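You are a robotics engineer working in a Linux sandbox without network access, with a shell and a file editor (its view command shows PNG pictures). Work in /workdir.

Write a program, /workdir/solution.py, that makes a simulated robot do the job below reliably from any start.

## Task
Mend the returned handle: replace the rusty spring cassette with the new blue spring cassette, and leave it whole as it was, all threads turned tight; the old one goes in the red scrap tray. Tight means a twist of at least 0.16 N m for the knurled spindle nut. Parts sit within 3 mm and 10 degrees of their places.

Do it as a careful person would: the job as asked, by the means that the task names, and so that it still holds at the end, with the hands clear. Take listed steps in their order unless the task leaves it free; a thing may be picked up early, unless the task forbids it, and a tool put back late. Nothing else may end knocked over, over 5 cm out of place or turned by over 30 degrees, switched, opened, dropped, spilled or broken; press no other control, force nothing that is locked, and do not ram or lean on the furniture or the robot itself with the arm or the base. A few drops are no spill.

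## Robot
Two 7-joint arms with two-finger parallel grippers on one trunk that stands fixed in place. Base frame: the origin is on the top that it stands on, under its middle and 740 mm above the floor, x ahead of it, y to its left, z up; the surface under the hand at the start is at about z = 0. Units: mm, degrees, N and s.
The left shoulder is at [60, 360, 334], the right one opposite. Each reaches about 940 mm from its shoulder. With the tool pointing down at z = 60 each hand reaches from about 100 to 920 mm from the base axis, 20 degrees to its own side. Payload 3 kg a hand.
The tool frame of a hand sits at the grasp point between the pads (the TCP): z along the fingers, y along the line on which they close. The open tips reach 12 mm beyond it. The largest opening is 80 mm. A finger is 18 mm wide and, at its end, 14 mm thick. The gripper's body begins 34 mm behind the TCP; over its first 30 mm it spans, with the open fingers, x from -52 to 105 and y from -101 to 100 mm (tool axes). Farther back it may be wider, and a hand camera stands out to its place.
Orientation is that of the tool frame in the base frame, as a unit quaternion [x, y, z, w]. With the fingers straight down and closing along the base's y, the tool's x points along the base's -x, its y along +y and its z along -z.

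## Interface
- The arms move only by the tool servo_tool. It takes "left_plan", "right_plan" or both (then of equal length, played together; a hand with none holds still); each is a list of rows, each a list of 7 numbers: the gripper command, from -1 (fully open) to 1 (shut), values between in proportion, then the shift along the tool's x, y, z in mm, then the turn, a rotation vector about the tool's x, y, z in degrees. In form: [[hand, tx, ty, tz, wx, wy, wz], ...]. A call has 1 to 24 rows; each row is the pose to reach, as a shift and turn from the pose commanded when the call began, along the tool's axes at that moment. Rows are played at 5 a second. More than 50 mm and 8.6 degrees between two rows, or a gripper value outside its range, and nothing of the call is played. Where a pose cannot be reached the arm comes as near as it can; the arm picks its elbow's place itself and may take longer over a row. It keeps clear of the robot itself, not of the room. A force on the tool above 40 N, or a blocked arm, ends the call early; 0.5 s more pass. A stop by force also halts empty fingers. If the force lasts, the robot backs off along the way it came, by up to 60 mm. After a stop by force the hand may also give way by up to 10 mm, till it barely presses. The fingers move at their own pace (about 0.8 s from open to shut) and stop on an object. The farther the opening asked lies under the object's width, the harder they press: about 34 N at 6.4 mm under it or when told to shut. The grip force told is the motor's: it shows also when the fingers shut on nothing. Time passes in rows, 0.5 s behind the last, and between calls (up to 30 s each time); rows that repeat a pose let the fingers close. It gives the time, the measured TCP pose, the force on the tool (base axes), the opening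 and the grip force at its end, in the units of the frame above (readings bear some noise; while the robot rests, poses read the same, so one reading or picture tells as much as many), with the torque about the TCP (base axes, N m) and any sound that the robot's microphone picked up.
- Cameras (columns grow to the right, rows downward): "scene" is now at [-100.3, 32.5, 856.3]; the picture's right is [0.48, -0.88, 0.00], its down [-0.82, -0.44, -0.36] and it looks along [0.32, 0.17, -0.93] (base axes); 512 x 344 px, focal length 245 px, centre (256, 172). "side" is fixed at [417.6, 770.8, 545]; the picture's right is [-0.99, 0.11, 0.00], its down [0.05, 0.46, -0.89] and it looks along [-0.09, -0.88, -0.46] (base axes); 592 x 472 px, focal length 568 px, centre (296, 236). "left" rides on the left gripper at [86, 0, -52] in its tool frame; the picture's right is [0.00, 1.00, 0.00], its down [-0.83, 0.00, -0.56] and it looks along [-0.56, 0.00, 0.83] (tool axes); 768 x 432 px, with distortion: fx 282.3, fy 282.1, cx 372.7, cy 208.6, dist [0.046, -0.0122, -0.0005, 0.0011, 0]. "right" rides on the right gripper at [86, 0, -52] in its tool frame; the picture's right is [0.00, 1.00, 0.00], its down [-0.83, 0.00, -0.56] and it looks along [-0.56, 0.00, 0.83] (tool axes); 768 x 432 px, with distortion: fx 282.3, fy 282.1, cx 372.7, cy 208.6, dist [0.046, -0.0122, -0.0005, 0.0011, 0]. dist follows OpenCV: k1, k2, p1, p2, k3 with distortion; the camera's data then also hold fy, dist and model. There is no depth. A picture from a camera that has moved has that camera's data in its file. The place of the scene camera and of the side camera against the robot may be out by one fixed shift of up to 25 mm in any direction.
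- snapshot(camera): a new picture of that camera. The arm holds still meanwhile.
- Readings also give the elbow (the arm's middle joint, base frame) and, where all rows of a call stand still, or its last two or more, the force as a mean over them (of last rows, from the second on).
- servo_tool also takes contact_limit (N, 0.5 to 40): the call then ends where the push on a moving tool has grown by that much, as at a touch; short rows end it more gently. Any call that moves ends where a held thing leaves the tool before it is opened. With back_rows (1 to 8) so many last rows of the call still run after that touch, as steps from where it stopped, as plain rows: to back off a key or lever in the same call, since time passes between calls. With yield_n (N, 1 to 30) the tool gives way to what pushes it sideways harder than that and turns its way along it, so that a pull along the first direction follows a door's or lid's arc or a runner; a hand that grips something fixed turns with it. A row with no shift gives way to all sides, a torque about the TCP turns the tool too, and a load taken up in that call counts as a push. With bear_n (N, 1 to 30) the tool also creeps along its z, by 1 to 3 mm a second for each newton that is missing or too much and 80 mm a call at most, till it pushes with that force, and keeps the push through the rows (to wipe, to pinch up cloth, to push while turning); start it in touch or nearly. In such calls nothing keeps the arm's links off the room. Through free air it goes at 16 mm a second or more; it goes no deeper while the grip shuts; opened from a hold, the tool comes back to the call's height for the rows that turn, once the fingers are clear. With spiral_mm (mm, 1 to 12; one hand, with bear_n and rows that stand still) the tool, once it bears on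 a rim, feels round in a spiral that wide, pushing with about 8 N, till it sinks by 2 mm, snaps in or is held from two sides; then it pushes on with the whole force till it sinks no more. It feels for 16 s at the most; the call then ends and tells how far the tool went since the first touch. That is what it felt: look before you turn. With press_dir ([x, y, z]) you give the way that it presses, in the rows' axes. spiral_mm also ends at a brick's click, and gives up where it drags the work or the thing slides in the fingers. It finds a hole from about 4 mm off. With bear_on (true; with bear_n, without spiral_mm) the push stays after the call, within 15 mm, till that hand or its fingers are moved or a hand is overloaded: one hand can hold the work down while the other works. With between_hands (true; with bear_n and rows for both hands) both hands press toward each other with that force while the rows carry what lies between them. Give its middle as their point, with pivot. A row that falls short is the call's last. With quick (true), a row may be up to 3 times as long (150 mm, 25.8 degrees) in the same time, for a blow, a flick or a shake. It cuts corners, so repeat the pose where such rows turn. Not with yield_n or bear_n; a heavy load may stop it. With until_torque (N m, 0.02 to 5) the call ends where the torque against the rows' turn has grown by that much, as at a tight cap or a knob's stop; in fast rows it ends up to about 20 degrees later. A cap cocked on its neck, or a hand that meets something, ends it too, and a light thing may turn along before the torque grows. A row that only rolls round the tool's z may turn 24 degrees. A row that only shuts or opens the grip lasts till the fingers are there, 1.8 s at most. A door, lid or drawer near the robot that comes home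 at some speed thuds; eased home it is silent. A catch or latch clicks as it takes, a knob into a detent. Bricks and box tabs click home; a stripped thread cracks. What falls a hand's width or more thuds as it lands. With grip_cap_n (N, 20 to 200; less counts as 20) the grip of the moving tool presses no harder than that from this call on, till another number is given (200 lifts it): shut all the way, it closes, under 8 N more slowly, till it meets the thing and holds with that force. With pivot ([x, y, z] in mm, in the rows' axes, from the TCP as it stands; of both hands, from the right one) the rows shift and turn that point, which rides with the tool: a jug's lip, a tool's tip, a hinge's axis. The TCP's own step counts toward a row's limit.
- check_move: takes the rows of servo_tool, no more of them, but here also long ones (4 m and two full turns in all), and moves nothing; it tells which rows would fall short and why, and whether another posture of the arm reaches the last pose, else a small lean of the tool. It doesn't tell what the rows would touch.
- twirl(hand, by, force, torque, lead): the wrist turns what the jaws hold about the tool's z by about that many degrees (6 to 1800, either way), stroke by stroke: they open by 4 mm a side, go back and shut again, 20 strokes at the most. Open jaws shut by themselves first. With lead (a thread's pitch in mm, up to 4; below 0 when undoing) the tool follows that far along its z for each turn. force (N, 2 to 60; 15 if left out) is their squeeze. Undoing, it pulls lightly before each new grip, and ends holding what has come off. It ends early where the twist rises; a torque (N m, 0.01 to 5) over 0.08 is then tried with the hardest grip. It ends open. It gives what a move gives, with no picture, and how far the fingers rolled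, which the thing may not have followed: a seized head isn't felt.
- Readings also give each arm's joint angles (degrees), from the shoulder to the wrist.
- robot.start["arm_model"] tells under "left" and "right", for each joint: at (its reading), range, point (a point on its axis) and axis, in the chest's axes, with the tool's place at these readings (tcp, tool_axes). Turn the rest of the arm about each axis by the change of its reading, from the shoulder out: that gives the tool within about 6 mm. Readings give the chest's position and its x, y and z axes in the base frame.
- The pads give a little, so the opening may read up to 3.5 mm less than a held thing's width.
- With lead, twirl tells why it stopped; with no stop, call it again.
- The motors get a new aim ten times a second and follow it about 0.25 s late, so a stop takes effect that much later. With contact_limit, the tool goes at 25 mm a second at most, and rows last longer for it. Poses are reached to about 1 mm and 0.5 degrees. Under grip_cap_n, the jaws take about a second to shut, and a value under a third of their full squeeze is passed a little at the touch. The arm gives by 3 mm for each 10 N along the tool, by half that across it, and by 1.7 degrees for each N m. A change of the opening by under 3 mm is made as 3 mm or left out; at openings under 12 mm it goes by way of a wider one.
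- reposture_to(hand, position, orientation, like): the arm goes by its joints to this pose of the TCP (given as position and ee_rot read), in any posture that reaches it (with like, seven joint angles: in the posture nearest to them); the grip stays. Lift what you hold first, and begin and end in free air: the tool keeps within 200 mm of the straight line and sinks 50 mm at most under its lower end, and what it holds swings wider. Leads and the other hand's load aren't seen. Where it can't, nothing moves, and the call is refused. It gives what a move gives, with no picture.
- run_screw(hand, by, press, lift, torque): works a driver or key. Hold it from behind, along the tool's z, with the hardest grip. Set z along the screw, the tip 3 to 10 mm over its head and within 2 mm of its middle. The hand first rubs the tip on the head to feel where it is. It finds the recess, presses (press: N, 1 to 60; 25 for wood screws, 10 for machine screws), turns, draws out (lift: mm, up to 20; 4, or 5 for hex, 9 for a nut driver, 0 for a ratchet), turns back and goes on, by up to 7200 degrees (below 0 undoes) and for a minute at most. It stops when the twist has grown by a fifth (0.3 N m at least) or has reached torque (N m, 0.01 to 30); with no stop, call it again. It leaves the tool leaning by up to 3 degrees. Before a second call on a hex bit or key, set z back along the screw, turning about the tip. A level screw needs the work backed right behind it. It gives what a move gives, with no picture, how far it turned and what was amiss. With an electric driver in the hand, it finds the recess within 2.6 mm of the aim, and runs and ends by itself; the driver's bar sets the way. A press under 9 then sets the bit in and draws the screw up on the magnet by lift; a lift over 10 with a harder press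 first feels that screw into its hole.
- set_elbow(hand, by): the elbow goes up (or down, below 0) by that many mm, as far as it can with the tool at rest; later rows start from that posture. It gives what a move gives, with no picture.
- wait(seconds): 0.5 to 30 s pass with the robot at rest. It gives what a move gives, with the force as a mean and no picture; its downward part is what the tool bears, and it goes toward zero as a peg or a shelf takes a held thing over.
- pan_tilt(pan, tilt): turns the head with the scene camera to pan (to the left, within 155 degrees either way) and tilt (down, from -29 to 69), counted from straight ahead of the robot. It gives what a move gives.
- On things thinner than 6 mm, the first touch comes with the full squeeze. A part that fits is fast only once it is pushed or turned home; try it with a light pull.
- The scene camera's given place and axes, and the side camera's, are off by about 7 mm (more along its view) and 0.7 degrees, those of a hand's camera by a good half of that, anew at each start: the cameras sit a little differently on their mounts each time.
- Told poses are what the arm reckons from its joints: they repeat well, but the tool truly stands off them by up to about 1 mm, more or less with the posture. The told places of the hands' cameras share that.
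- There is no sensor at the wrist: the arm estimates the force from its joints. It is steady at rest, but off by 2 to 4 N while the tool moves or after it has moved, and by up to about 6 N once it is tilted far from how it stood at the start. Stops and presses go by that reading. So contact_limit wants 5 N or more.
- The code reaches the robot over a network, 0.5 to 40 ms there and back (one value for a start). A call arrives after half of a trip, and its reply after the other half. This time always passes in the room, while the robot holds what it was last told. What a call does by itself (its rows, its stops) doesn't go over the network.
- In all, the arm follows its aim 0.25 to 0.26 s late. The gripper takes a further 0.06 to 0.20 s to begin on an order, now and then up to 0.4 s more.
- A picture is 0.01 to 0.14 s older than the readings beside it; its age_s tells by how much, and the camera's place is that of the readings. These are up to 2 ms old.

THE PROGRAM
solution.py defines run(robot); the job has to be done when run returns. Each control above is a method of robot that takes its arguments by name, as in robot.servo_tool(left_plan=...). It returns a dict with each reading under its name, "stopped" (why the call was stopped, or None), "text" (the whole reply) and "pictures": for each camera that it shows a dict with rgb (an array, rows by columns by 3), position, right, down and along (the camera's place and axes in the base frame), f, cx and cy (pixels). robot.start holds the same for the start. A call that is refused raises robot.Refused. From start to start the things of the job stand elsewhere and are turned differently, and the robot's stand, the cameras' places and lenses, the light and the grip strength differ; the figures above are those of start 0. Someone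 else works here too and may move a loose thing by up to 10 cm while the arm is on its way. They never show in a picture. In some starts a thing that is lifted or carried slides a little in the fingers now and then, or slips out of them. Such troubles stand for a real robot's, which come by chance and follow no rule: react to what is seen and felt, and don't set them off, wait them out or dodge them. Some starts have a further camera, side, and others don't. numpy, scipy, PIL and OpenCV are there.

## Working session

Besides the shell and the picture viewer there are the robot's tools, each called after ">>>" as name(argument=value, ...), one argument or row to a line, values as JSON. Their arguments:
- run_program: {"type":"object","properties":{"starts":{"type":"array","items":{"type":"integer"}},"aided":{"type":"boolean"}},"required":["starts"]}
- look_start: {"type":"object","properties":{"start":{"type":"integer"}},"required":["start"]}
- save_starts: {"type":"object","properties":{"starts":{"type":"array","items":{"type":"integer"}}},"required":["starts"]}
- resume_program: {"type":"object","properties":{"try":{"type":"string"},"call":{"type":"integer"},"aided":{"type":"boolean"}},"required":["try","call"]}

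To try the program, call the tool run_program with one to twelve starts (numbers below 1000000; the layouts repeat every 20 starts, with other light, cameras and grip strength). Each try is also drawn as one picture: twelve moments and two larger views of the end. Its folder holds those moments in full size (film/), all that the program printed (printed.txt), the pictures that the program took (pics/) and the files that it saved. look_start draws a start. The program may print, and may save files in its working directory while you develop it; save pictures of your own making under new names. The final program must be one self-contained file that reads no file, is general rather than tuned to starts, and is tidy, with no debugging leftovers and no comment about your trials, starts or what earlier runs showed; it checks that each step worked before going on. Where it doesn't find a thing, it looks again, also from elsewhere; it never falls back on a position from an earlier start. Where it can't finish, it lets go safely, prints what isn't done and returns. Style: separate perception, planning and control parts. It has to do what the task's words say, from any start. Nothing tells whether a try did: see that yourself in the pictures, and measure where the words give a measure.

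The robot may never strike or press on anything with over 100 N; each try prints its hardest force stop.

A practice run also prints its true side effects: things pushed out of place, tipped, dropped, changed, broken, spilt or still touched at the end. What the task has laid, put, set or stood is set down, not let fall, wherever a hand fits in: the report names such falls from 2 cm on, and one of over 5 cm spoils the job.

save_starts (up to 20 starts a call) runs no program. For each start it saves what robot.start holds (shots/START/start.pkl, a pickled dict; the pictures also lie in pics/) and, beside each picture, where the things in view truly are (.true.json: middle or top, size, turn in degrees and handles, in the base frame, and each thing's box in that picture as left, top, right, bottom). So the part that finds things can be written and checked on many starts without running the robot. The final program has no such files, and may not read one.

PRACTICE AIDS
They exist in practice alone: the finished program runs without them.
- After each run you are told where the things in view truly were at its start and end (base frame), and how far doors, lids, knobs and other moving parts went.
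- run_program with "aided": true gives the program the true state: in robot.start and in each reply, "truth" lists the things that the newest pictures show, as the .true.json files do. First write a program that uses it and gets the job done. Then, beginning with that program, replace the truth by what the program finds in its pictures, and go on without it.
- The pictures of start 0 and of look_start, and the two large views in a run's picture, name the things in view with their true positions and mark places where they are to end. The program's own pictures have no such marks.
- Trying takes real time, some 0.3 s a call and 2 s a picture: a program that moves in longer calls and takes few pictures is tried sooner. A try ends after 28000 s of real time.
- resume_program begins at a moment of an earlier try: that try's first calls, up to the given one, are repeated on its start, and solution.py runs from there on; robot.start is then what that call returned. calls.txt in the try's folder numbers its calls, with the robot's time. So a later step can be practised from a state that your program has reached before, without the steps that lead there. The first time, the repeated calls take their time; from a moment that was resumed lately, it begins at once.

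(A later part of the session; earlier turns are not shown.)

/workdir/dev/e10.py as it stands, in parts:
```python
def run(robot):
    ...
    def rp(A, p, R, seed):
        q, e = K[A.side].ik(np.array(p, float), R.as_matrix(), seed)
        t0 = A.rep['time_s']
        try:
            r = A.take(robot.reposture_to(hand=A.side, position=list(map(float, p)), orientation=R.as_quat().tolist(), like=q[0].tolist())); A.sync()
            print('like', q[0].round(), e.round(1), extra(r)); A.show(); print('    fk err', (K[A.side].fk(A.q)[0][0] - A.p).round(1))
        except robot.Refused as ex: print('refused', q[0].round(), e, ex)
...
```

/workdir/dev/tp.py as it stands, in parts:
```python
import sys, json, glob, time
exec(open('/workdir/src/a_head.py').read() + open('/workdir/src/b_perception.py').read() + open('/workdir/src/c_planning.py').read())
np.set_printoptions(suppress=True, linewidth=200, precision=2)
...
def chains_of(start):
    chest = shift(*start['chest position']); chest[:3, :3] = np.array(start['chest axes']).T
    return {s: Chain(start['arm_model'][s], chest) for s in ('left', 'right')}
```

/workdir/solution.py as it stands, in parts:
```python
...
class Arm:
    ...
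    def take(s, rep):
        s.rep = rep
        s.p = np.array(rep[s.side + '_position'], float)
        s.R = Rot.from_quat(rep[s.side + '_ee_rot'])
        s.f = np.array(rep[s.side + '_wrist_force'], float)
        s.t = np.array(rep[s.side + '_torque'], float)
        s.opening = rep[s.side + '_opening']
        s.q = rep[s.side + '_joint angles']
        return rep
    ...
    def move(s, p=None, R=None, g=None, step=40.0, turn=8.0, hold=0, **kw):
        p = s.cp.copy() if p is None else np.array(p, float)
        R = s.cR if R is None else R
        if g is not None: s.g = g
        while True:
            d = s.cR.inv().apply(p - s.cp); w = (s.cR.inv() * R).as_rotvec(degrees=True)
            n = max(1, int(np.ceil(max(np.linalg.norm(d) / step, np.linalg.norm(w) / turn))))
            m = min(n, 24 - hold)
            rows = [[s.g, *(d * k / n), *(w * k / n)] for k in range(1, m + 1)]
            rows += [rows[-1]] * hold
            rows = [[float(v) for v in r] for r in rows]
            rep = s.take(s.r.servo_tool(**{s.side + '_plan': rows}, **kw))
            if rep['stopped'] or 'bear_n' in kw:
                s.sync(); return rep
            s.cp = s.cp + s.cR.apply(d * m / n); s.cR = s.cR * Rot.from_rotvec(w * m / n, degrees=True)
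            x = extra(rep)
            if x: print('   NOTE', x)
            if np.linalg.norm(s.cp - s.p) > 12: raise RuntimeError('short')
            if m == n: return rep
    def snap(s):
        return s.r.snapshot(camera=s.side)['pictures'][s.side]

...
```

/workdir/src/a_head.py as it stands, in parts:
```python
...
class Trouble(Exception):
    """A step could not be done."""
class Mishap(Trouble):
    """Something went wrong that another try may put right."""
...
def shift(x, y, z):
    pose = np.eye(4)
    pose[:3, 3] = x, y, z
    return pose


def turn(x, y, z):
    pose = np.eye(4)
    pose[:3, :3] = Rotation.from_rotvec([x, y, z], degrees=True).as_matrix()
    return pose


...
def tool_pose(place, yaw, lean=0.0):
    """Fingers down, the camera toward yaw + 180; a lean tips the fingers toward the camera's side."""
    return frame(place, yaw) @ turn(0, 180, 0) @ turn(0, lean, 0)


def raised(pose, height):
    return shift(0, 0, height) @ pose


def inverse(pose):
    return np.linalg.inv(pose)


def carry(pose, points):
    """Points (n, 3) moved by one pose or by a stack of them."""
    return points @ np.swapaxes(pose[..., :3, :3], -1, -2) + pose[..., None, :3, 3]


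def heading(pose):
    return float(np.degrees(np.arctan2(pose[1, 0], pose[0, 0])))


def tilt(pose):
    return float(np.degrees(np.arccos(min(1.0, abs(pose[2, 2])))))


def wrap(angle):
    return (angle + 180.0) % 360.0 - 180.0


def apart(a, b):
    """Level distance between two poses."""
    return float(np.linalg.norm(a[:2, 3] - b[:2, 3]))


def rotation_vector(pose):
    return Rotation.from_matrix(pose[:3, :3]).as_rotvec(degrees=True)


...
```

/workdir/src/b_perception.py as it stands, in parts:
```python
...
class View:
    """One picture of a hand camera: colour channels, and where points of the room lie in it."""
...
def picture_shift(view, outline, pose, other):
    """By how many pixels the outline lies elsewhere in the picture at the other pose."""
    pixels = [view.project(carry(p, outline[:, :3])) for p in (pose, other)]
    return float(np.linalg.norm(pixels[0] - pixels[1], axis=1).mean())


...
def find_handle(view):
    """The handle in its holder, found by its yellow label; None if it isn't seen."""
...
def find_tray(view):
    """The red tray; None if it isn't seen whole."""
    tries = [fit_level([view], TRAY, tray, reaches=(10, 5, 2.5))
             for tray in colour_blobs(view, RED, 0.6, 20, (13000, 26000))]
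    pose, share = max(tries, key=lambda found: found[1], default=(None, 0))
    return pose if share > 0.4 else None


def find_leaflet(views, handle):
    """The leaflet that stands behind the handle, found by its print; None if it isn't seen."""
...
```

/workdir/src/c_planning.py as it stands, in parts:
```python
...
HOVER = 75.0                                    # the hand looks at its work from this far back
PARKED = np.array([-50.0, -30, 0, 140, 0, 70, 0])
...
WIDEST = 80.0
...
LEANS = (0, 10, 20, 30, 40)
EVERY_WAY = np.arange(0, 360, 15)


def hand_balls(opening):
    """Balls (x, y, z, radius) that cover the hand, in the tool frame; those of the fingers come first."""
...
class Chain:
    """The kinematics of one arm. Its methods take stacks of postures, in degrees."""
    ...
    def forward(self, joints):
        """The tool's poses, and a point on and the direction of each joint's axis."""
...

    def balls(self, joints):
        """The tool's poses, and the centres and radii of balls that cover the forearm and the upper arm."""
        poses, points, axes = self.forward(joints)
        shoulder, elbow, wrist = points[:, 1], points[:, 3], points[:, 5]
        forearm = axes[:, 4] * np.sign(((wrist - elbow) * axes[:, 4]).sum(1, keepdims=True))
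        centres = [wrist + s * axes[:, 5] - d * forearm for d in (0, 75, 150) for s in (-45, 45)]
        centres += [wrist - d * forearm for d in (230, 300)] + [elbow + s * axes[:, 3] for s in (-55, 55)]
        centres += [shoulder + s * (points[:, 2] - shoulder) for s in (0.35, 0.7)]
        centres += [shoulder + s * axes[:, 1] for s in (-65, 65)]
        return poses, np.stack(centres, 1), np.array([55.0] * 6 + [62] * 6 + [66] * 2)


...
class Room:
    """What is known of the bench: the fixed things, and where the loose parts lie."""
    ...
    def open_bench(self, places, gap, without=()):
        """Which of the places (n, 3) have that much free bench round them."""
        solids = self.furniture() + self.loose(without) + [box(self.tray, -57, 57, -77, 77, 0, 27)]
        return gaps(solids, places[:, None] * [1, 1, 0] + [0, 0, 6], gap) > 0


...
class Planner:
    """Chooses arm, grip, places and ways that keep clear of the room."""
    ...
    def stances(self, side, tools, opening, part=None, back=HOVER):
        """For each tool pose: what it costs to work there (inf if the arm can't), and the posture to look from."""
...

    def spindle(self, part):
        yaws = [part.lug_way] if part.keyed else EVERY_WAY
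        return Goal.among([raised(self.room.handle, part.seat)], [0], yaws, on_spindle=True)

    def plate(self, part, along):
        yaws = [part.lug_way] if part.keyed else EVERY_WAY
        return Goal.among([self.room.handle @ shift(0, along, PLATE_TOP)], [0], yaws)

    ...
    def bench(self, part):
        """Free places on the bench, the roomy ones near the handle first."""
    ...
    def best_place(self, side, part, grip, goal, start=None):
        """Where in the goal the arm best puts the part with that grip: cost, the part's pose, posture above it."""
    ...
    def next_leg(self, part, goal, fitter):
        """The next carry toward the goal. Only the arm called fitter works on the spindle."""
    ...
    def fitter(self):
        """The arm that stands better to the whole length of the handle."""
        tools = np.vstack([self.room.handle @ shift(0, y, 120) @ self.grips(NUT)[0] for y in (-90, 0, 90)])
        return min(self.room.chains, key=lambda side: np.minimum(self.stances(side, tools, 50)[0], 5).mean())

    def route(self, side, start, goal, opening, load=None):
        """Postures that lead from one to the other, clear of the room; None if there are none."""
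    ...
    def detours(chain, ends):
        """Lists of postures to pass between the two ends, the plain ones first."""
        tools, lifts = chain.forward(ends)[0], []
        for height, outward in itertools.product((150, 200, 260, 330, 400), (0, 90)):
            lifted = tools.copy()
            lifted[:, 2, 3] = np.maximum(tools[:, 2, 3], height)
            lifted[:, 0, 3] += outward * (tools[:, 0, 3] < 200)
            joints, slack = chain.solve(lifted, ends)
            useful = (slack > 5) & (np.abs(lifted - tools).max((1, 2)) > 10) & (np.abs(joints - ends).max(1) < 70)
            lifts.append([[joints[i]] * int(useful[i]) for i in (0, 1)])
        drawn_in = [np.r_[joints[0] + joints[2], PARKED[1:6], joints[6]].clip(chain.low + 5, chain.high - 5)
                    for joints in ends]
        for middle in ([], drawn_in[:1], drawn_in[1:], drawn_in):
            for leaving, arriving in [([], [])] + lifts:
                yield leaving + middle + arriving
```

```bash
cd /workdir && cat > src/d_control.py <<'EOF'


# ======================================================================================
# Control
# ======================================================================================

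GRIP_FORCE = 40.0
SEEN = 0.55                                     # share of its outline by which a part counts as seen
SLID = 1.2                                      # pixels by which a held part may seem to move
SURVEY_SPOTS = ((290, -60, 0), (290, 170, 0), (290, -270, 0), (150, -130, 0), (150, 130, 0))


class Arm:
    """One arm with its gripper and camera. Its aim is the pose last commanded, its pose the one last read."""

    def __init__(self, robot, side):
        self.robot, self.side = robot, side
        self.mount_error, self.calibrated = np.zeros(6), False
        self.jaw_command = -1.0
        self.read(robot.start)
        self.aim = self.pose

    def read(self, reply):
        def reading(name):
            return np.array(reply[f"{self.side}_{name}"], float)

        self.pose = shift(*reading("position"))
        self.pose[:3, :3] = Rotation.from_quat(reading("ee_rot")).as_matrix()
        self.joints, self.opening = reading("joint angles"), float(reading("opening"))
        self.twist = float(reading("torque") @ self.pose[:3, 2])

    def call(self, control, **arguments):
        try:
            reply = getattr(self.robot, control)(**arguments)
        except self.robot.Refused as refusal:
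            raise Mishap(f"{control} was refused: {refusal}") from None
        self.read(reply)
        return reply

    def look(self):
        return View(self.robot.snapshot(camera=self.side)["pictures"][self.side], self.mount_error)

    def play(self, steps, **options):
        """Play poses that are given from the aim, one row each. False if the call was stopped."""
        plan = np.array([[self.jaw_command, *step[:3, 3], *rotation_vector(step)] for step in steps])
        stopped = self.call("servo_tool", **{f"{self.side}_plan": plan.tolist()}, **options)["stopped"]
        self.aim = self.pose if stopped or "bear_n" in options else self.aim @ steps[-1]
        return not stopped

    def move(self, target, step=25.0, **options):
        """Go straight to the target, so many mm a row. False if the call was stopped."""
        while True:
            rest = inverse(self.aim) @ target
            way, spin = rest[:3, 3], rotation_vector(rest)
            count = int(max(np.linalg.norm(way) / step, np.linalg.norm(spin) / 8)) + 1
            shares = np.arange(1, min(count, 24) + 1) / count
            if not self.play([shift(*way * share) @ turn(*spin * share) for share in shares], **options):
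                return False
            if count <= 24:
                return True

    def reach(self, target, within=2.0, **options):
        """Go straight to the target through free air, and see to it that the tool is there."""
        for _ in range(3):
            if not self.move(target, **options):
                raise Mishap("the hand was stopped on its way")
            miss = inverse(target) @ self.pose
            error = max(np.linalg.norm(miss[:3, 3]), np.linalg.norm(rotation_vector(miss)))
            if error < within:
                return
            self.aim = self.pose
        if error > 3:
            raise Mishap("the hand fell short of its place")

    def swing(self, pose, posture):
        stopped = self.call("reposture_to", hand=self.side, position=pose[:3, 3].tolist(), like=posture.tolist(),
                            orientation=Rotation.from_matrix(pose[:3, :3]).as_quat().tolist())["stopped"]
        self.aim = self.pose
        if stopped:
            raise Mishap(f"the arm was stopped: {stopped}")

    def open(self, opening):
        self.jaw_command = 1 - 2 * min(opening, WIDEST) / WIDEST
        self.play([np.eye(4)])

    def shut(self):
        self.jaw_command = 1.0
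        self.play([np.eye(4)] * 3, grip_cap_n=GRIP_FORCE)

    def holds(self, part):
        return abs(self.opening - 2 * part.radius + 1) < 3.5

    def twirl(self, by, force):
        """Turn what is between the jaws along its thread. Returns how far, and why it stopped."""
        reply = self.call("twirl", hand=self.side, by=by, force=force, lead=float(np.sign(by)) * THREAD_PITCH)
        self.aim = self.pose
        return abs(reply["fingers rolled"]), reply["stopped"]


@dataclass
class Load:
    """A part in the hand: the tool's pose in its frame, and that pose as the hand camera first saw it."""
    part: Part
    grip: np.ndarray
    first_seen: np.ndarray

    @property
    def balls(self):
        middle = carry(inverse(self.grip), np.array([[0, 0, self.part.height / 2]]))
        return np.c_[middle, np.hypot(self.part.reach, self.part.height / 2)]


class Job:
    """The steps of the repair. One arm works at a time, while the other is parked."""

    def __init__(self, robot):
        chest = shift(*robot.start["chest position"])
        chest[:3, :3] = np.transpose(robot.start["chest axes"])
        self.arms = {side: Arm(robot, side) for side in ("left", "right")}
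        self.room = Room({side: Chain(robot.start["arm_model"][side], chest) for side in self.arms})
        self.planner = Planner(self.room)
        self.arm = self.arms["left"]
        self.fitter = self.load = None
        self.survey_spots = list(SURVEY_SPOTS)

    def steps(self):
        plan = self.planner
        return [("find the handle, the tray and the new cassette", self.survey),
                ("take off the dust cup", lambda: self.bring(CUP, lambda: plan.bench(CUP))),
                ("take off the nut", lambda: self.bring(NUT, lambda: plan.plate(NUT, 60))),
                ("take off the stop cam", lambda: self.bring(CAM, lambda: plan.plate(CAM, -62))),
                ("put the rusty cassette in the scrap tray", lambda: self.bring(OLD, plan.tray)),
                ("fit the blue cassette", lambda: self.bring(NEW, lambda: plan.spindle(NEW))),
                ("fit the stop cam", lambda: self.bring(CAM, lambda: plan.spindle(CAM))),
                ("fit the nut and turn it tight", lambda: self.bring(NUT, lambda: plan.spindle(NUT))),
                ("press on the dust cup", lambda: self.bring(CUP, lambda: plan.spindle(CUP)))]

    # ---- getting about ----

    def follow(self, postures):
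        arm = self.arm
        for posture in postures:
            hops = int(np.abs(posture - arm.joints)[:6].max() / 45) + 1
            for joints in np.linspace(arm.joints, posture, hops + 1)[1:]:
                arm.swing(self.room.chains[arm.side].forward(joints)[0][0], joints)

    def travel(self, posture, pose=None):
        arm = self.arm
        way = self.planner.route(arm.side, arm.joints, posture, arm.opening, self.load and self.load.balls)
        if way is None:
            raise Mishap("there is no free way for the arm")
        self.follow(way)
        if pose is not None:
            arm.reach(pose)

    def use(self, side):
        if side != self.arm.side:
            self.travel(PARKED)
            self.arm = self.arms[side]
        if self.room.handle is not None and not self.arm.calibrated:
            self.calibrate()

    def view_of(self, spot, distance, lean):
        """A picture of the spot from that far off; None if the arm can't get there."""
        sights = self.planner.sights(self.arm.side, spot, distance, lean, self.arm.joints)
        if not sights:
            return None
        self.travel(sights[0])
        return self.arm.look()

    def overviews(self):
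        """Pictures of the bench from above, each from another place."""
        for _ in SURVEY_SPOTS:
            spot = self.survey_spots.pop(0)
            self.survey_spots.append(spot)
            view = self.view_of(spot, 430, STRAIGHT_DOWN)
            if view is not None:
                yield view

    # ---- finding things ----

    def survey(self):
        room = self.room
        for side in ("left", "right"):
            self.arm = self.arms[side]
            self.follow([room.chains[side].drawn_in(self.arm.joints)] + [PARKED] * (side == "left"))
        views, handle = [], None
        for view in self.overviews():
            views.append(view)
            handle = find_handle(view) if handle is None else handle
            room.tray = find_tray(view) if room.tray is None else room.tray
            if handle is not None and room.tray is not None:
                break
        else:
            raise Trouble("the handle or the scrap tray is not to be seen")
        slanted = self.view_of(handle[:3, 3] + [230, 0, 0], 500, 10)
        room.handle = handle
        room.leaflet = find_leaflet(views[-1:] + [slanted] * (slanted is not None), handle)
        room.parts = {part: raised(handle, part.seat) @ turn(0, 0, part.lug_way) for part in (OLD, CAM, NUT, CUP)}
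        self.search(NEW, views)
        self.fitter = self.planner.fitter()
        self.use(self.fitter)

    def calibrate(self):
        """Learn how the camera sits on the hand, and where exactly the handle is."""
        arm, room = self.arm, self.room
        views = []
        for posture in self.planner.calibration_postures(arm.side, arm.joints):
            self.travel(posture)
            views.append(arm.look())
        arm.calibrated = True
        if len(views) >= 3:
            mount_error, handle, share = calibrate(views, room.handle)
            if share > 0.4:
                arm.mount_error = mount_error
                if arm.side == self.fitter:
                    room.parts.update({part: handle @ inverse(room.handle) @ room.parts[part] for part in room.stacked()})
                    room.handle = handle
                return
        if arm.side == self.fitter:
            raise Trouble("the handle is not seen well enough to work on it")

    def search(self, part, views=()):
        """Look for a part all over the bench."""
        room = self.room
        room.parts.pop(part, None)
        for view in itertools.chain(views, self.overviews()):
            pose, share = find_part(view, part, shift(250, 0, 0), 520, lambda places: room.open_bench(places, 8))
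            if share > SEEN:
                room.parts[part] = pose
                return
        raise Trouble(f"the {part.name} is not to be seen")

    def locate(self, part):
        """Look at a part from close by. Returns by how many mm and degrees it lay off."""
        room, view = self.room, self.arm.look()
        expected = room.parts[part]
        pose, share = find_part(view, part, expected, 12)
        if share < SEEN and part not in room.stacked():
            pose, share = find_part(view, part, expected, 120)
        if share < SEEN:
            raise Mishap(f"the {part.name} is not where it was")
        room.parts[part] = pose
        return apart(pose, expected), abs(wrap(heading(pose) - heading(expected)))

    # ---- moving parts ----

    def bring(self, part, goal_of):
        """Carry a part to its goal, by way of the bench where one grip or one arm won't do."""
        for _ in range(8):
            try:
                goal = goal_of()
                leg = self.approach(part, goal)
                self.take(part, leg)
                self.put(leg.goal)
                if leg.goal is goal:
                    return
            except Mishap as mishap:
                print(f"{part.name}: {mishap}; trying again")
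                self.recover(part)
        raise Trouble(f"too many mishaps with the {part.name}")

    def approach(self, part, goal):
        """Bring a hand over the part, wherever it has got to. Returns the plan for the carry."""
        leg = None
        for _ in range(6):
            leg = leg or self.planner.next_leg(part, goal, self.fitter)
            if leg is None:
                raise Trouble(f"no arm can carry the {part.name} to its place")
            self.use(leg.side)
            tool = leg.tool(self.room.parts[part])
            costs, postures = self.planner.stances(leg.side, tool[None], leg.opening, part)
            if np.isinf(costs[0]):
                leg = None
                continue
            hover = tool @ shift(0, 0, -HOVER)
            if np.abs(postures[0] - self.arm.joints).max() < 15:
                self.arm.reach(hover)
            else:
                self.travel(postures[0], hover)
            distance, angle = self.locate(part)
            if distance < 2 and angle < 3:
                return leg
            if distance > 12 or angle > 15:
                leg = None
        raise Mishap("the part does not stay in its place")

    def take(self, part, leg):
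        arm, room = self.arm, self.room
        pose, stacked = room.parts[part], part in room.stacked()
        tool = leg.tool(pose)
        arm.open(leg.opening)
        arm.reach(tool @ shift(0, 0, -40), within=0.8)
        arm.reach(tool, within=0.8, step=5, contact_limit=10)
        arm.shut()
        if not arm.holds(part):
            raise Mishap("the jaws did not close on the part")
        if stacked and part is NUT:
            pose = self.unscrew(pose)
        grip = inverse(pose) @ arm.pose
        grip = grip @ shift(0, inverse(grip)[1, 3], 0)
        self.load = Load(part, grip, find_in_hand(arm.look(), part, arm.pose, grip, False)[0])
        del room.parts[part]
        if stacked:
            self.lift_off(part)
        arm.reach(arm.aim @ shift(0, 0, -HOVER + 40 * stacked))

    def put(self, goal):
        arm, part = self.arm, self.load.part
        _, place, posture = self.planner.best_place(arm.side, part, self.load.grip, goal, arm.joints)
        if place is None:
            raise Mishap("with this grip the arm does not reach the place")
        self.travel(posture, place @ self.load.grip @ shift(0, 0, -HOVER))
        self.check_load()
        tool = place @ self.load.grip
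        arm.reach(raised(tool, 34), within=0.6)
        if not goal.on_spindle:
            self.set_down(tool)
        elif part is NUT:
            self.screw_on(tool)
        elif part is CUP:
            self.press_on(tool)
        else:
            self.slip_on(tool)
        self.let_go(place)
        self.locate(part)

    def check_load(self):
        """See whether the part has slid in the fingers, and correct the grip for it."""
        arm, load = self.arm, self.load
        if not arm.holds(load.part):
            raise Mishap("the part has slipped out")
        view = arm.look()
        seen, share = find_in_hand(view, load.part, arm.pose, load.first_seen, True)
        poses = [arm.pose @ inverse(grip) for grip in (seen, load.first_seen)]
        if picture_shift(view, load.part.rings, *poses) > SLID:
            load.grip, load.first_seen = load.grip @ inverse(load.first_seen) @ seen, seen

    def set_down(self, tool):
        arm = self.arm
        for _ in range(3):
            arm.move(raised(tool, -1), step=3, contact_limit=7)
            if arm.pose[2, 3] < tool[2, 3] + 1.5:
                return
        raise Mishap("something is in the way")

    def let_go(self, place):
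        arm, part = self.arm, self.load.part
        arm.open(part.opening)
        self.room.parts[part], self.load = place, None
        arm.reach(arm.aim @ shift(0, 0, -HOVER))

    def recover(self, part):
        raise Trouble("no recovery")

    # ---- work on the spindle ----

    def lift_off(self, part):
        arm = self.arm
        start = arm.aim
        if part is CUP:
            arm.move(raised(start, 16), step=1.5)
        arm.reach(raised(start, 40), step=5)

    def unscrew(self, pose):
        """Undo the gripped nut till it is free. Returns its pose then."""
        arm = self.arm
        height = arm.pose[2, 3] - pose[2, 3]
        for by, force in [(-90, GRIP_FORCE)] + [(-900, 20)] * 4:
            arm.twirl(by, force)
            if arm.holds(NUT):
                arm.shut()
                return raised(pose, arm.pose[2, 3] - height - pose[2, 3])
        raise Trouble("the nut does not come off")

    def slip_on(self, tool):
        """Lower a keyed part over the stud and the square, feeling for the way where it catches."""
        arm = self.arm
        still = [np.eye(4)] * 2
        for attempt in range(6):
            arm.move(raised(shift(*(arm.aim - tool)[:2, 3], 0) @ tool, -2), step=2, contact_limit=7)
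            if arm.pose[2, 3] < tool[2, 3] + 1.0:
                return
            arm.play(still, bear_n=8, spiral_mm=3)
            if arm.pose[2, 3] < tool[2, 3] + 1.0:
                return
            arm.play([turn(0, 0, 4 * np.sin(a)) for a in np.linspace(0, 2 * np.pi, 17)[1:]], bear_n=6, yield_n=3)
        raise Mishap("the part does not go down on the spindle")

    def screw_on(self, tool):
        arm = self.arm
        start = raised(tool, THREAD_TURNS * THREAD_PITCH)
        arm.move(raised(start, -2), step=1.5, contact_limit=6)
        if arm.pose[2, 3] > start[2, 3] + 1.2:
            arm.play([np.eye(4)] * 2, bear_n=6, spiral_mm=3)
        rolled = 0.0
        for _ in range(8):
            angle, stopped = arm.twirl(min(720, 360 * THREAD_TURNS + 120 - rolled), 15)
            rolled += angle
            if rolled > 360 * THREAD_TURNS + 60 or (stopped and rolled > 360 * (THREAD_TURNS - 0.6)):
                break
        self.tighten(tool)

    def tighten(self, tool):
        """Turn the nut with the hardest grip till the fingers slip on it, and measure the twist."""
        arm = self.arm
        upright = tool_pose(tool[:3, 3], heading(arm.pose) + 180)
        twists = []
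        for _ in range(8):
            arm.open(NUT.opening - 10)
            arm.reach(upright @ turn(0, 0, -20), within=0.8)
            arm.shut()
            arm.play([turn(0, 0, angle) for angle in (15, 30, 45)])
            loaded = arm.twist
            arm.open(NUT.opening - 10)
            twists.append(arm.twist - loaded)
        print("twists", np.round(twists, 2), np.mean(twists))

    def press_on(self, tool):
        arm = self.arm
        arm.move(raised(tool, -1), step=2, contact_limit=8)
        arm.play([np.eye(4)] * 10, bear_n=30)
        arm.move(raised(arm.aim, 0))

    def finish(self):
        self.travel(PARKED)


def run(robot):
    job = Job(robot)
    steps = job.steps()
    try:
        while steps:
            steps[0][1]()
            print("Done:", steps.pop(0)[0])
    except Trouble as trouble:
        print(f"Stopped: {trouble}. Not done: {'; '.join(name for name, _ in steps)}.")
        return
    job.finish()
EOF
python3 - <<'EOF'
import re
p='/workdir/src/c_planning.py'; s=open(p).read()
s=s.replace('''EVERY_WAY = np.arange(0, 360, 15)
''','''EVERY_WAY = np.arange(0, 360, 15)
CAMERA_PLACE, CAMERA_AXIS = np.array([86.0, 0, -52]), np.array([-0.56, 0, 0.83])
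STRAIGHT_DOWN = 34                              # the lean at which the camera looks straight down
''')
s=s.replace('''    def balls(self, joints):
''','''    def drawn_in(self, joints):
        """The posture with the hand high and near the shoulder, facing the same way."""
        return np.r_[joints[0] + joints[2], PARKED[1:6], joints[6]].clip(self.low + 5, self.high - 5)

    def balls(self, joints):
''')
s=s.replace('''        drawn_in = [np.r_[joints[0] + joints[2], PARKED[1:6], joints[6]].clip(chain.low + 5, chain.high - 5)
                    for joints in ends]
''','''        drawn_in = [chain.drawn_in(joints) for joints in ends]
''')
s=s.replace('''    def spindle(self, part):
''','''    def sights(self, side, spot, distance, lean, start):
        """Postures from which the camera looks at the spot from that far off, the handiest first."""
        back = shift(*-(CAMERA_PLACE + distance * CAMERA_AXIS))
        yaws = EVERY_WAY if distance < 300 else np.array([0, -15, 15, -30, 30])
        costs, postures = self.stances(side, np.array([tool_pose(spot, yaw, lean) @ back for yaw in yaws]), WIDEST, back=0)
        costs += np.abs(postures - start).max(1) / 200 if distance < 300 else np.abs(yaws) / 10
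        return [postures[i] for i in np.argsort(costs) if costs[i] < 6]

    def calibration_postures(self, side, start):
        """Postures for close views of the handle from as many sides as the arm can."""
        spot = (self.room.handle @ shift(0, 30, PLATE_TOP))[:3, 3]
        slanted = sorted(self.sights(side, spot, 185, 0, start), key=lambda joints: joints[6])
        chosen = [slanted[i] for i in sorted(set(np.linspace(0, len(slanted) - 1, 4).astype(int))) if slanted]
        if chosen and abs(chosen[0][6] - start[6]) > abs(chosen[-1][6] - start[6]):
            chosen.reverse()
        return self.sights(side, spot, 200, STRAIGHT_DOWN - 4, start)[:1] + chosen

    def spindle(self, part):
''')
open(p,'w').write(s)
EOF
cat > dev/hooks.py <<'EOF'


# ---- dev hooks ----
import time as _time
np.set_printoptions(suppress=True, linewidth=220, precision=2)
_S = dict(n=0, truth={}, t=0)
def _xyz(p): return '(%.1f %.1f %.1f y%.1f t%.1f)' % (*p[:3, 3], heading(p), tilt(p))
def _extra(rep):
    skip = ('time_s', 'left_', 'right_', 'chest', 'head pan', 'right joints', 'left joints')
    return ' | '.join(l for l in rep['text'].split('\n') if not l.startswith(skip))[:260]
_call = Arm.call
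def _logged(self, control, **a):
    _S['n'] += 1
    rep = _call(self, control, **a)
    opts = {k: v for k, v in a.items() if k not in ('left_plan', 'right_plan', 'hand', 'position', 'orientation', 'like')}
    rows = a.get(self.side + '_plan')
    print('   #%d %.0fs %s %s %s %s q%s f%s op%.1f/%.0f %s' % (_S['n'], rep['time_s'], self.side[0], control[:5] + (str(len(rows)) if rows else ''), opts or '', _xyz(self.pose @ turn(0, 180, 0)),
          np.round(self.joints).astype(int).tolist() if control != 'servo_tool' else '', np.array(rep[self.side + '_wrist_force']), self.opening, rep[self.side + '_finger_force'], _extra(rep)),
          ('dq %.0f' % np.abs(self.joints - a['like']).max()) if 'like' in a else '')
    return rep
Arm.call = _logged
def _look(self):
    _S['n'] += 1
    rep = self.robot.snapshot(camera=self.side)
    _S['truth'] = {t['name']: t for t in rep.get('truth', [])}
    print('   #%d look' % _S['n'], self.side)
    return View(rep['pictures'][self.side], self.mount_error)
Arm.look = _look
def _true(part):
    for n, t in _S['truth'].items():
        if part.name in n: return 'TRUE %s y%s t%s' % (t['centre'], t['yaw'], t['tilt'])
    return ''
_fp = find_part
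def find_part(view, part, near, span, *a, **k):
    t = _time.process_time(); pose, share = _fp(view, part, near, span, *a, **k)
    print('  find', part.name, span, _xyz(pose), 'share %.2f' % share, _true(part), '%.1fs' % (_time.process_time() - t)); return pose, share
_fh = find_in_hand
def find_in_hand(view, part, tool, grip, search):
    g, share = _fh(view, part, tool, grip, search); d = grip @ inverse(g); a, b = tool @ inverse(g), tool @ inverse(grip)
    print('  inhand', part.name, _xyz(a), 'd_tool', (inverse(g) - inverse(grip))[:3, 3], 'rot', rotation_vector(d), 'px %.2f' % picture_shift(view, part.rings, a, b), 'share %.2f' % share, _true(part)); return g, share
_cal = calibrate
def calibrate(views, handle):
    r = _cal(views, handle); print('  calibrate', len(views), r[0], _xyz(handle), '->', _xyz(r[1]), 'share %.2f' % r[2]); return r
for _n in ('find_handle', 'find_tray', 'find_leaflet'):
    def _w(f, n):
        def g(*a):
            r = f(*a); print('  ' + n, None if r is None else _xyz(r)); return r
        return g
    globals()[_n] = _w(globals()[_n], _n)
_nl = Planner.next_leg
def _next(self, part, goal, fitter):
    t = _time.process_time(); leg = _nl(self, part, goal, fitter)
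    print('  leg', part.name, leg and (leg.side, _xyz(leg.tool(self.room.parts[part]) @ turn(0, 180, 0)), 'aside %.0f' % leg.aside, 'direct' if leg.goal is goal else 'relay', 'cost %.1f' % leg.cost), '%.1fs' % (_time.process_time() - t)); return leg
Planner.next_leg = _next
EOF
cat > dev/mk.sh <<'EOF'
#!/bin/bash
cd /workdir
if [ "$1" = final ]; then cat src/*.py > solution.py; else cat src/*.py dev/hooks.py > solution.py; fi
python3 -m py_compile solution.py && python3 -m pyflakes solution.py 2>/dev/null | head; wc -l solution.py
EOF
chmod +x dev/mk.sh; dev/mk.sh
```

```text
1349 solution.py
```

>>> run_program(
  starts=[1],
  aided=true,
)

```text
start 1: the program ran to its end; ended at 286 s after 68 calls; force stops 1, the hardest at 48 N; side effects: none; picture: runs/014_start1/film.png
truly, at the start (base frame, mm): blue spring cassette middle [358.0, -275.0, 7.0], turned -49.0 degrees; dust cup middle [300.0, -20.0, 100.0], turned -90.0 degrees; red scrap tray top [290.0, 260.0, 4.0], turned -90.0 degrees; returns carton middle [620.0, 410.0, 65.0], turned -88.0 degrees; handle leaflet middle [539.0, 37.0, 133.0], turned -80.0 degrees; foam block middle [870.0, 340.0, 130.0]; test bin middle [620.0, -500.0, 38.0], turned -93.0 degrees; red scrap tray middle [290.0, 260.0, 13.0], turned -90.0 degrees
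truly, at the end (base frame, mm): blue spring cassette middle [358.0, -275.0, 7.0], turned -49.0 degrees; stop cam middle [300.0, -16.0, 98.0], turned -90.0 degrees; knurled spindle nut middle [300.0, 41.0, 86.0], turned 9.0 degrees; dust cup middle [141.0, -80.0, 20.0], turned -89.0 degrees; rusty spring cassette middle [300.0, -22.0, 87.0], turned -90.0 degrees; red scrap tray top [290.0, 260.0, 4.0], turned -90.0 degrees; handle leaflet middle [539.0, 37.0, 133.0], turned -80.0 degrees; red scrap tray middle [290.0, 260.0, 13.0], turned -90.0 degrees
.2 t0.3) q[62, 8, -4, 147, 1, 25, 86] f[ 0.7 -1.  -0.7] op39.1/0 fingers rolled: -90.0 | strokes: 3 
   #53 164s l twirl {'by': -900, 'force': 20, 'lead': -1.0} (300.0 -20.0 117.7 y29.5 t0.6) q[45, 8, 12, 147, -5, 25, 91] f[ 0.9 -0.1  0.5] op39.1/0 fingers rolled: -900.0 | strokes: 6 
   #54 237s l twirl {'by': -900, 'force': 20, 'lead': -1.0} (300.3 -19.8 119.7 y29.9 t0.6) q[40, 8, 16, 147, -6, 26, 92] f[ 1.6  1.2 -1.4] op39.1/0 fingers rolled: -900.0 | strokes: 6 
   #55 268s l twirl {'by': -900, 'force': 20, 'lead': -1.0} (300.1 -20.0 125.5 y39.9 t1.0) q[41, 7, 16, 147, -6, 28, 102] f[ 0.   0.1 -0.4] op25.5/18 fingers rolled: -370.0 | strokes: 3 | stopped: it has come off its thread and is still held 
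   #56 269s l servo3 {'grip_cap_n': 40.0} (300.0 -20.0 125.3 y39.9 t1.0) q f[-0.3  0.1 -0.5] op25.1/39  
   #57 look left
  inhand spindle nut (299.5 -19.0 112.5 y-0.3 t0.5) d_tool [-0.15  0.95 -0.89] rot [ 0.32 -0.38 -0.23] px 4.18 share 0.69 TRUE [300.0, -20.0, 119.0] y9.0 t1
   #58 271s l servo9  (300.0 -20.1 165.5 y39.8 t1.0) q f[ 1.3 -0.2 -1.7] op25.1/38  
   #59 272s l servo2  (299.7 -20.0 200.7 y39.9 t1.0) q f[0.9 0.2 0.5] op25.1/38  
   #60 274s l repos  (299.4 39.7 168.4 y39.9 t0.9) q[51, -8, 3, 156, -1, 33, 94] f[0.7 0.7 0.9] op25.1/39  dq 3
   #61 274s l servo1  (299.7 38.7 169.0 y39.9 t1.0) q f[0.8 1.  0.6] op25.1/38  
   #62 look left
  inhand spindle nut (299.3 39.4 156.4 y-0.3 t0.6) d_tool [ 0.15 -0.34 -0.21] rot [ 0.09 -0.1  -0.04] px 1.21 share 0.79 TRUE [300.0, 39.0, 163.0] y9.0 t1
   #63 275s l servo2  (299.9 40.6 128.0 y39.9 t0.9) q f[0.7 0.3 0.8] op25.1/39  
   #64 276s l servo1  (299.0 40.7 127.6 y39.9 t1.0) q f[0.8 0.5 0.7] op25.1/39  
   #65 277s l servo1  (299.7 40.6 127.4 y39.5 t0.8) q f[0.3 1.3 0.9] op25.1/39  
   #66 280s l servo12 {'contact_limit': 7} (300.0 40.4 92.7 y39.5 t0.8) q f[0.4 0.8 1.5] op25.1/38  
   #67 285s l servo1  (301.9 37.9 93.6 y40.0 t0.5) q f[ 6.7 -7.3  0.3] op40.7/0  
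   #68 286s l servo3  (302.9 37.1 94.0 y40.7 t0.5) q f[ 2.4 -1.1  0.4] op43.3/0 stops so far: 1, the hardest at 48 N | stopped in row 2 (left hand): the force on the tool passed its limit at 48 N (the readings are from after the stop); the commanded pose is now the measured one 
spindle nut: the hand was stopped on its way; trying again
Stopped: no recovery. Not done: take off the nut; take off the stop cam; put the rusty cassette in the scrap tray; fit the blue cassette; fit the stop cam; fit the nut and turn it tight; press on the dust cup.
```

```bash
cd /workdir && cut -c1-250 runs/014_start1/printed.txt | head -80
```

```text
   #1 2s l repos  (440.3 272.5 388.0 y0.1 t0.2) q[12, -30, 1, 140, 0, 70, 13] f[-0.5  1.4  1.4] op80.2/0  dq 1
   #2 3s l repos  (430.1 484.2 388.0 y24.8 t0.0) q[-18, -30, 0, 140, 0, 70, 6] f[-0.3  0.  -0.1] op80.2/0  dq 1
   #3 5s l repos  (310.1 659.8 388.0 y50.1 t0.1) q[-50, -30, 0, 140, 0, 70, 0] f[0.2 0.4 0.4] op80.2/0  dq 0
   #4 6s r repos  (443.0 -281.8 388.0 y1.8 t0.1) q[11, -30, 0, 140, 0, 70, 9] f[ 2.1 -0.1 -1.2] op80.2/0  dq 0
   #5 7s r repos  (331.9 -60.0 339.1 y-0.2 t33.8) q[34, -9, 4, 126, 20, 90, 32] f[1.9 0.8 0.1] op80.2/0  dq 1
   #6 look right
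  find_handle (299.7 -21.5 0.0 y0.4 t0.0)
  find_tray (288.6 254.0 0.0 y0.3 t0.0)
   #7 8s r repos  (401.7 -21.3 391.1 y-0.0 t10.2) q[39, -9, 3, 119, 7, 78, 40] f[-0.1 -0.2  0.2] op80.2/0  dq 2
   #8 look right
  find_leaflet (445.7 18.8 0.0 y10.4 t0.0)
  find blue spring cassette 520 (356.9 -272.9 0.0 y-49.0 t0.0) share 0.80 TRUE [358.0, -275.0, 7.0] y-49.0 t0 1.0s
   #9 13s r repos  (494.9 -379.5 393.8 y-25.0 t5.1) q[-5, -19, 1, 129, 4, 74, 20] f[ 2.5  0.6 -0.6] op80.2/0  dq 0
   #10 15s r repos  (310.8 -659.5 387.9 y-50.1 t0.2) q[-50, -30, 0, 140, 0, 70, 0] f[ 2.4  1.1 -1.2] op80.2/0  dq 0
   #11 17s l repos  (475.0 340.6 288.3 y41.9 t17.5) q[-8, -18, 4, 144, 22, 59, 27] f[ 0.5  2.  -0.5] op80.2/0  dq 0
   #12 18s l repos  (323.8 32.8 191.2 y45.0 t29.9) q[34, -5, 9, 149, 44, 47, 54] f[-0.3  1.1  0.4] op80.2/0  dq 1
   #13 look left
   #14 20s l repos  (286.4 -3.9 181.7 y44.9 t0.3) q[54, -5, 4, 150, 0, 35, 103] f[ 0.3  1.  -0.2] op80.2/0  dq 4
   #15 look left
   #16 24s l repos  (290.8 23.7 181.5 y-60.0 t0.2) q[58, -8, -3, 154, 0, 34, -4] f[0.9 0.  0.8] op80.2/0  dq 3
   #17 look left
   #18 27s l repos  (316.7 13.1 181.3 y-164.9 t0.1) q[58, -5, -4, 150, -1, 35, -111] f[1.3 0.7 0.2] op80.2/0  dq 4
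   #19 look left
   #20 29s l repos  (310.3 1.4 183.5 y150.0 t0.4) q[78, -5, -23, 149, -3, 35, -153] f[1.1 0.3 1.9] op80.2/0  dq 3
   #21 30s l repos  (303.8 -8.9 181.4 y105.0 t0.2) q[99, -4, -43, 148, -6, 36, -195] f[-1.5 -1.1  1.4] op80.2/0  dq 4
   #22 look left
  calibrate 5 [ 4.03  1.24  5.58  0.19 -0.38  0.09] (299.7 -21.5 0.0 y0.4 t0.0) -> (299.6 -19.4 0.0 y-0.2 t0.0) share 0.84
Done: find the handle, the tray and the new cassette
  leg dust cup ('left', '(299.6 -19.4 108.0 y-0.2 t0.0)', 'aside 0', 'direct', 'cost 1.2') 0.3s
   #23 38s l repos  (299.5 -19.4 183.2 y-0.2 t0.1) q[64, -2, -6, 147, 0, 36, 58] f[-1.2  0.7  2. ] op80.2/0  dq 6
   #24 38s l servo1  (299.4 -19.4 183.2 y-0.3 t0.1) q f[-1.1  0.7  1.9] op80.2/0  
   #25 look left
  find dust cup 12 (299.7 -19.3 80.0 y-0.7 t0.0) share 0.69 TRUE [300.0, -20.0, 100.0] y-90.0 t0 0.0s
   #26 39s l servo1  (299.5 -19.5 182.8 y-0.3 t0.1) q f[-0.8  0.5  1.8] op76.0/0  
   #27 40s l servo2  (299.5 -19.6 147.8 y-0.3 t0.1) q f[-0.8 -1.5  0.4] op76.0/0  
   #28 42s l servo9 {'contact_limit': 10} (299.9 -19.7 108.2 y-0.8 t0.0) q f[0.7 1.  1. ] op76.0/0  
   #29 44s l servo3 {'grip_cap_n': 40.0} (299.8 -20.0 108.0 y-0.8 t0.0) q f[0.9 0.9 1. ] op55.9/40  
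   #30 look left
  inhand dust cup (300.2 -19.1 80.6 y-1.0 t2.9) d_tool [-0.54  0.89 -0.62] rot [ 0.   -2.93 -0.36] px 5.57 share 0.35 TRUE [300.0, -20.0, 100.0] y-90.0 t0
   #31 47s l servo11  (299.7 -19.4 123.8 y-0.8 t0.0) q f[ 1.2 -0.4  0. ] op55.9/40 heard: pop 
   #32 48s l servo5  (300.3 -19.2 147.7 y-0.8 t0.0) q f[ 1.   0.8 -1. ] op55.9/40  
   #33 49s l servo2  (299.8 -19.2 183.6 y-0.8 t0.1) q f[ 0.7  0.7 -0.4] op55.9/40  
   #34 51s l repos  (140.1 -79.9 149.8 y-0.3 t0.3) q[67, 2, 12, 148, -1, 30, 80] f[ 1.  -0.4  1.3] op55.9/40  dq 12
   #35 52s l repos  (140.1 -80.0 102.5 y-0.2 t0.1) q[78, 10, 2, 148, -1, 23, 80] f[0.1 0.1 0.4] op55.9/40  dq 2
   #36 53s l servo1  (140.2 -79.7 103.8 y-0.2 t0.1) q f[0.1 0.3 0.3] op55.9/40  
   #37 look left
  inhand dust cup (140.7 -78.8 76.5 y-1.1 t2.9) d_tool [-0.11 -0.04 -0.08] rot [-0.    0.02 -0.65] px 1.07 share 0.47 TRUE [140.0, -80.0, 96.0] y-89.0 t0
   #38 54s l servo2  (140.0 -79.9 62.4 y-0.2 t0.1) q f[1.1 0.9 1.7] op55.9/40  
   #39 57s l servo12 {'contact_limit': 7} (140.3 -80.0 27.6 y-0.2 t0.2) q f[-0.3  1.6  0.4] op55.9/40  
   #40 58s l servo1  (140.4 -80.1 27.6 y-0.2 t0.0) q f[-0.2  1.   0.5] op76.0/0  
   #41 59s l servo4  (140.4 -79.2 102.5 y-0.2 t0.0) q f[ 0.  -1.3  0.4] op76.0/0  
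   #42 look left
  find dust cup 12 (139.9 -79.5 0.0 y-6.7 t0.0) share 0.78 TRUE [141.0, -80.0, 20.0] y-89.0 t0 0.0s
Done: take off the dust cup
  leg spindle nut ('left', '(299.6 -19.4 115.8 y-0.2 t0.0)', 'aside 0', 'direct', 'cost 0.0') 0.1s
   #43 60s l repos  (300.2 -19.4 191.0 y-0.3 t0.3) q[63, -4, -6, 146, 0, 37, 58] f[-0.2  0.6  0.3] op76.0/0  dq 6
   #44 61s l servo1  (299.0 -19.4 191.0 y-0.2 t0.0) q f[0.1 0.5 0.9] op76.0/0  
   #45 look left
  find spindle nut 12 (299.4 -19.0 102.0 y-0.1 t0.0) share 0.90 TRUE [300.0, -20.0, 108.0] y-90.0 t0 0.0s
   #46 62s l servo1  (298.9 -19.4 190.8 y0.1 t0.4) q f[ 0.3 -0.3  1.4] op46.0/0  
   #47 63s l servo2  (299.1 -18.4 155.0 y0.1 t0.4) q f[-1.8  0.1  1.3] op46.0/0  
   #48 64s l servo1  (299.5 -19.9 156.7 y0.1 t0.3) q f[-1.4 -0.4  0.8] op46.0/0  
   #49 65s l servo1  (299.1 -18.8 155.3 y-0.5 t0.4) q f[-0.5 -0.1  0.9] op46.0/0  
   #50 67s l servo9 {'contact_limit': 10} (299.5 -18.8 115.5 y-0.5 t0.4) q f[ 0.4 -0.1  1.1] op46.0/0  
   #51 68s l servo3 {'grip_cap_n': 40.0} (299.6 -19.8 115.7 y-0.5 t0.3) q f[ 0.3 -3.3  1. ] op25.1/40  
   #52 90s l twirl {'by': -90, 'force': 40.0, 'lead': -1.0} (299.9 -20.0 115.5 y29.2 t0.3) q[62, 8, -4, 147, 1, 25, 86] f[ 0.7 -1.  -0.7] op39.1/0 fingers rolled: -90.0 | strokes: 3 
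   #53 164s l twirl {'by': -900, 'force': 20, 'lead': -1.0} (300.0 -20.0 117.7 y29.5 t0.6) q[45, 8, 12, 147, -5, 25, 91] f[ 0.9 -0.1  0.5] op39.1/0 fingers rolled: -900.0 | strokes: 6 
   #54 237s l twirl {'by': -900, 'force': 20, 'lead': -1.0} (300.3 -19.8 119.7 y29.9 t0.6) q[40, 8, 16, 147, -6, 26, 92] f[ 1.6  1.2 -1.4] op39.1/0 fingers rolled: -900.0 | strokes: 6 
   #55 268s l twirl {'by': -900, 'force': 20, 'lead': -1.0} (300.1 -20.0 125.5 y39.9 t1.0) q[41, 7, 16, 147, -6, 28, 102] f[ 0.   0.1 -0.4] op25.5/18 fingers rolled: -370.0 | strokes: 3 | stopped: it has come off its thread and is still held 
   #56 269s l servo3 {'grip_cap_n': 40.0} (300.0 -20.0 125.3 y39.9 t1.0) q f[-0.3  0.1 -0.5] op25.1/39  
   #57 look left
  inhand spindle nut (299.5 -19.0 112.5 y-0.3 t0.5) d_tool [-0.15  0.95 -0.89] rot [ 0.32 -0.38 -0.23] px 4.18 share 0.69 TRUE [300.0, -20.0, 119.0] y9.0 t1
   #58 271s l servo9  (300.0 -20.1 165.5 y39.8 t1.0) q f[ 1.3 -0.2 -1.7] op25.1/38  
   #59 272s l servo2  (299.7 -20.0 200.7 y39.9 t1.0) q f[0.9 0.2 0.5] op25.1/38  
   #60 274s l repos  (299.4 39.7 168.4 y39.9 t0.9) q[51, -8, 3, 156, -1, 33, 94] f[0.7 0.7 0.9] op25.1/39  dq 3
   #61 274s l servo1  (299.7 38.7 169.0 y39.9 t1.0) q f[0.8 1.  0.6] op25.1/38  
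   #62 look left
  inhand spindle nut (299.3 39.4 156.4 y-0.3 t0.6) d_tool [ 0.15 -0.34 -0.21] rot [ 0.09 -0.1  -0.04] px 1.21 share 0.79 TRUE [300.0, 39.0, 163.0] y9.0 t1
   #63 275s l servo2  (299.9 40.6 128.0 y39.9 t0.9) q f[0.7 0.3 0.8] op25.1/39  
   #64 276s l servo1  (299.0 40.7 127.6 y39.9 t1.0) q f[0.8 0.5 0.7] op25.1/39  
```

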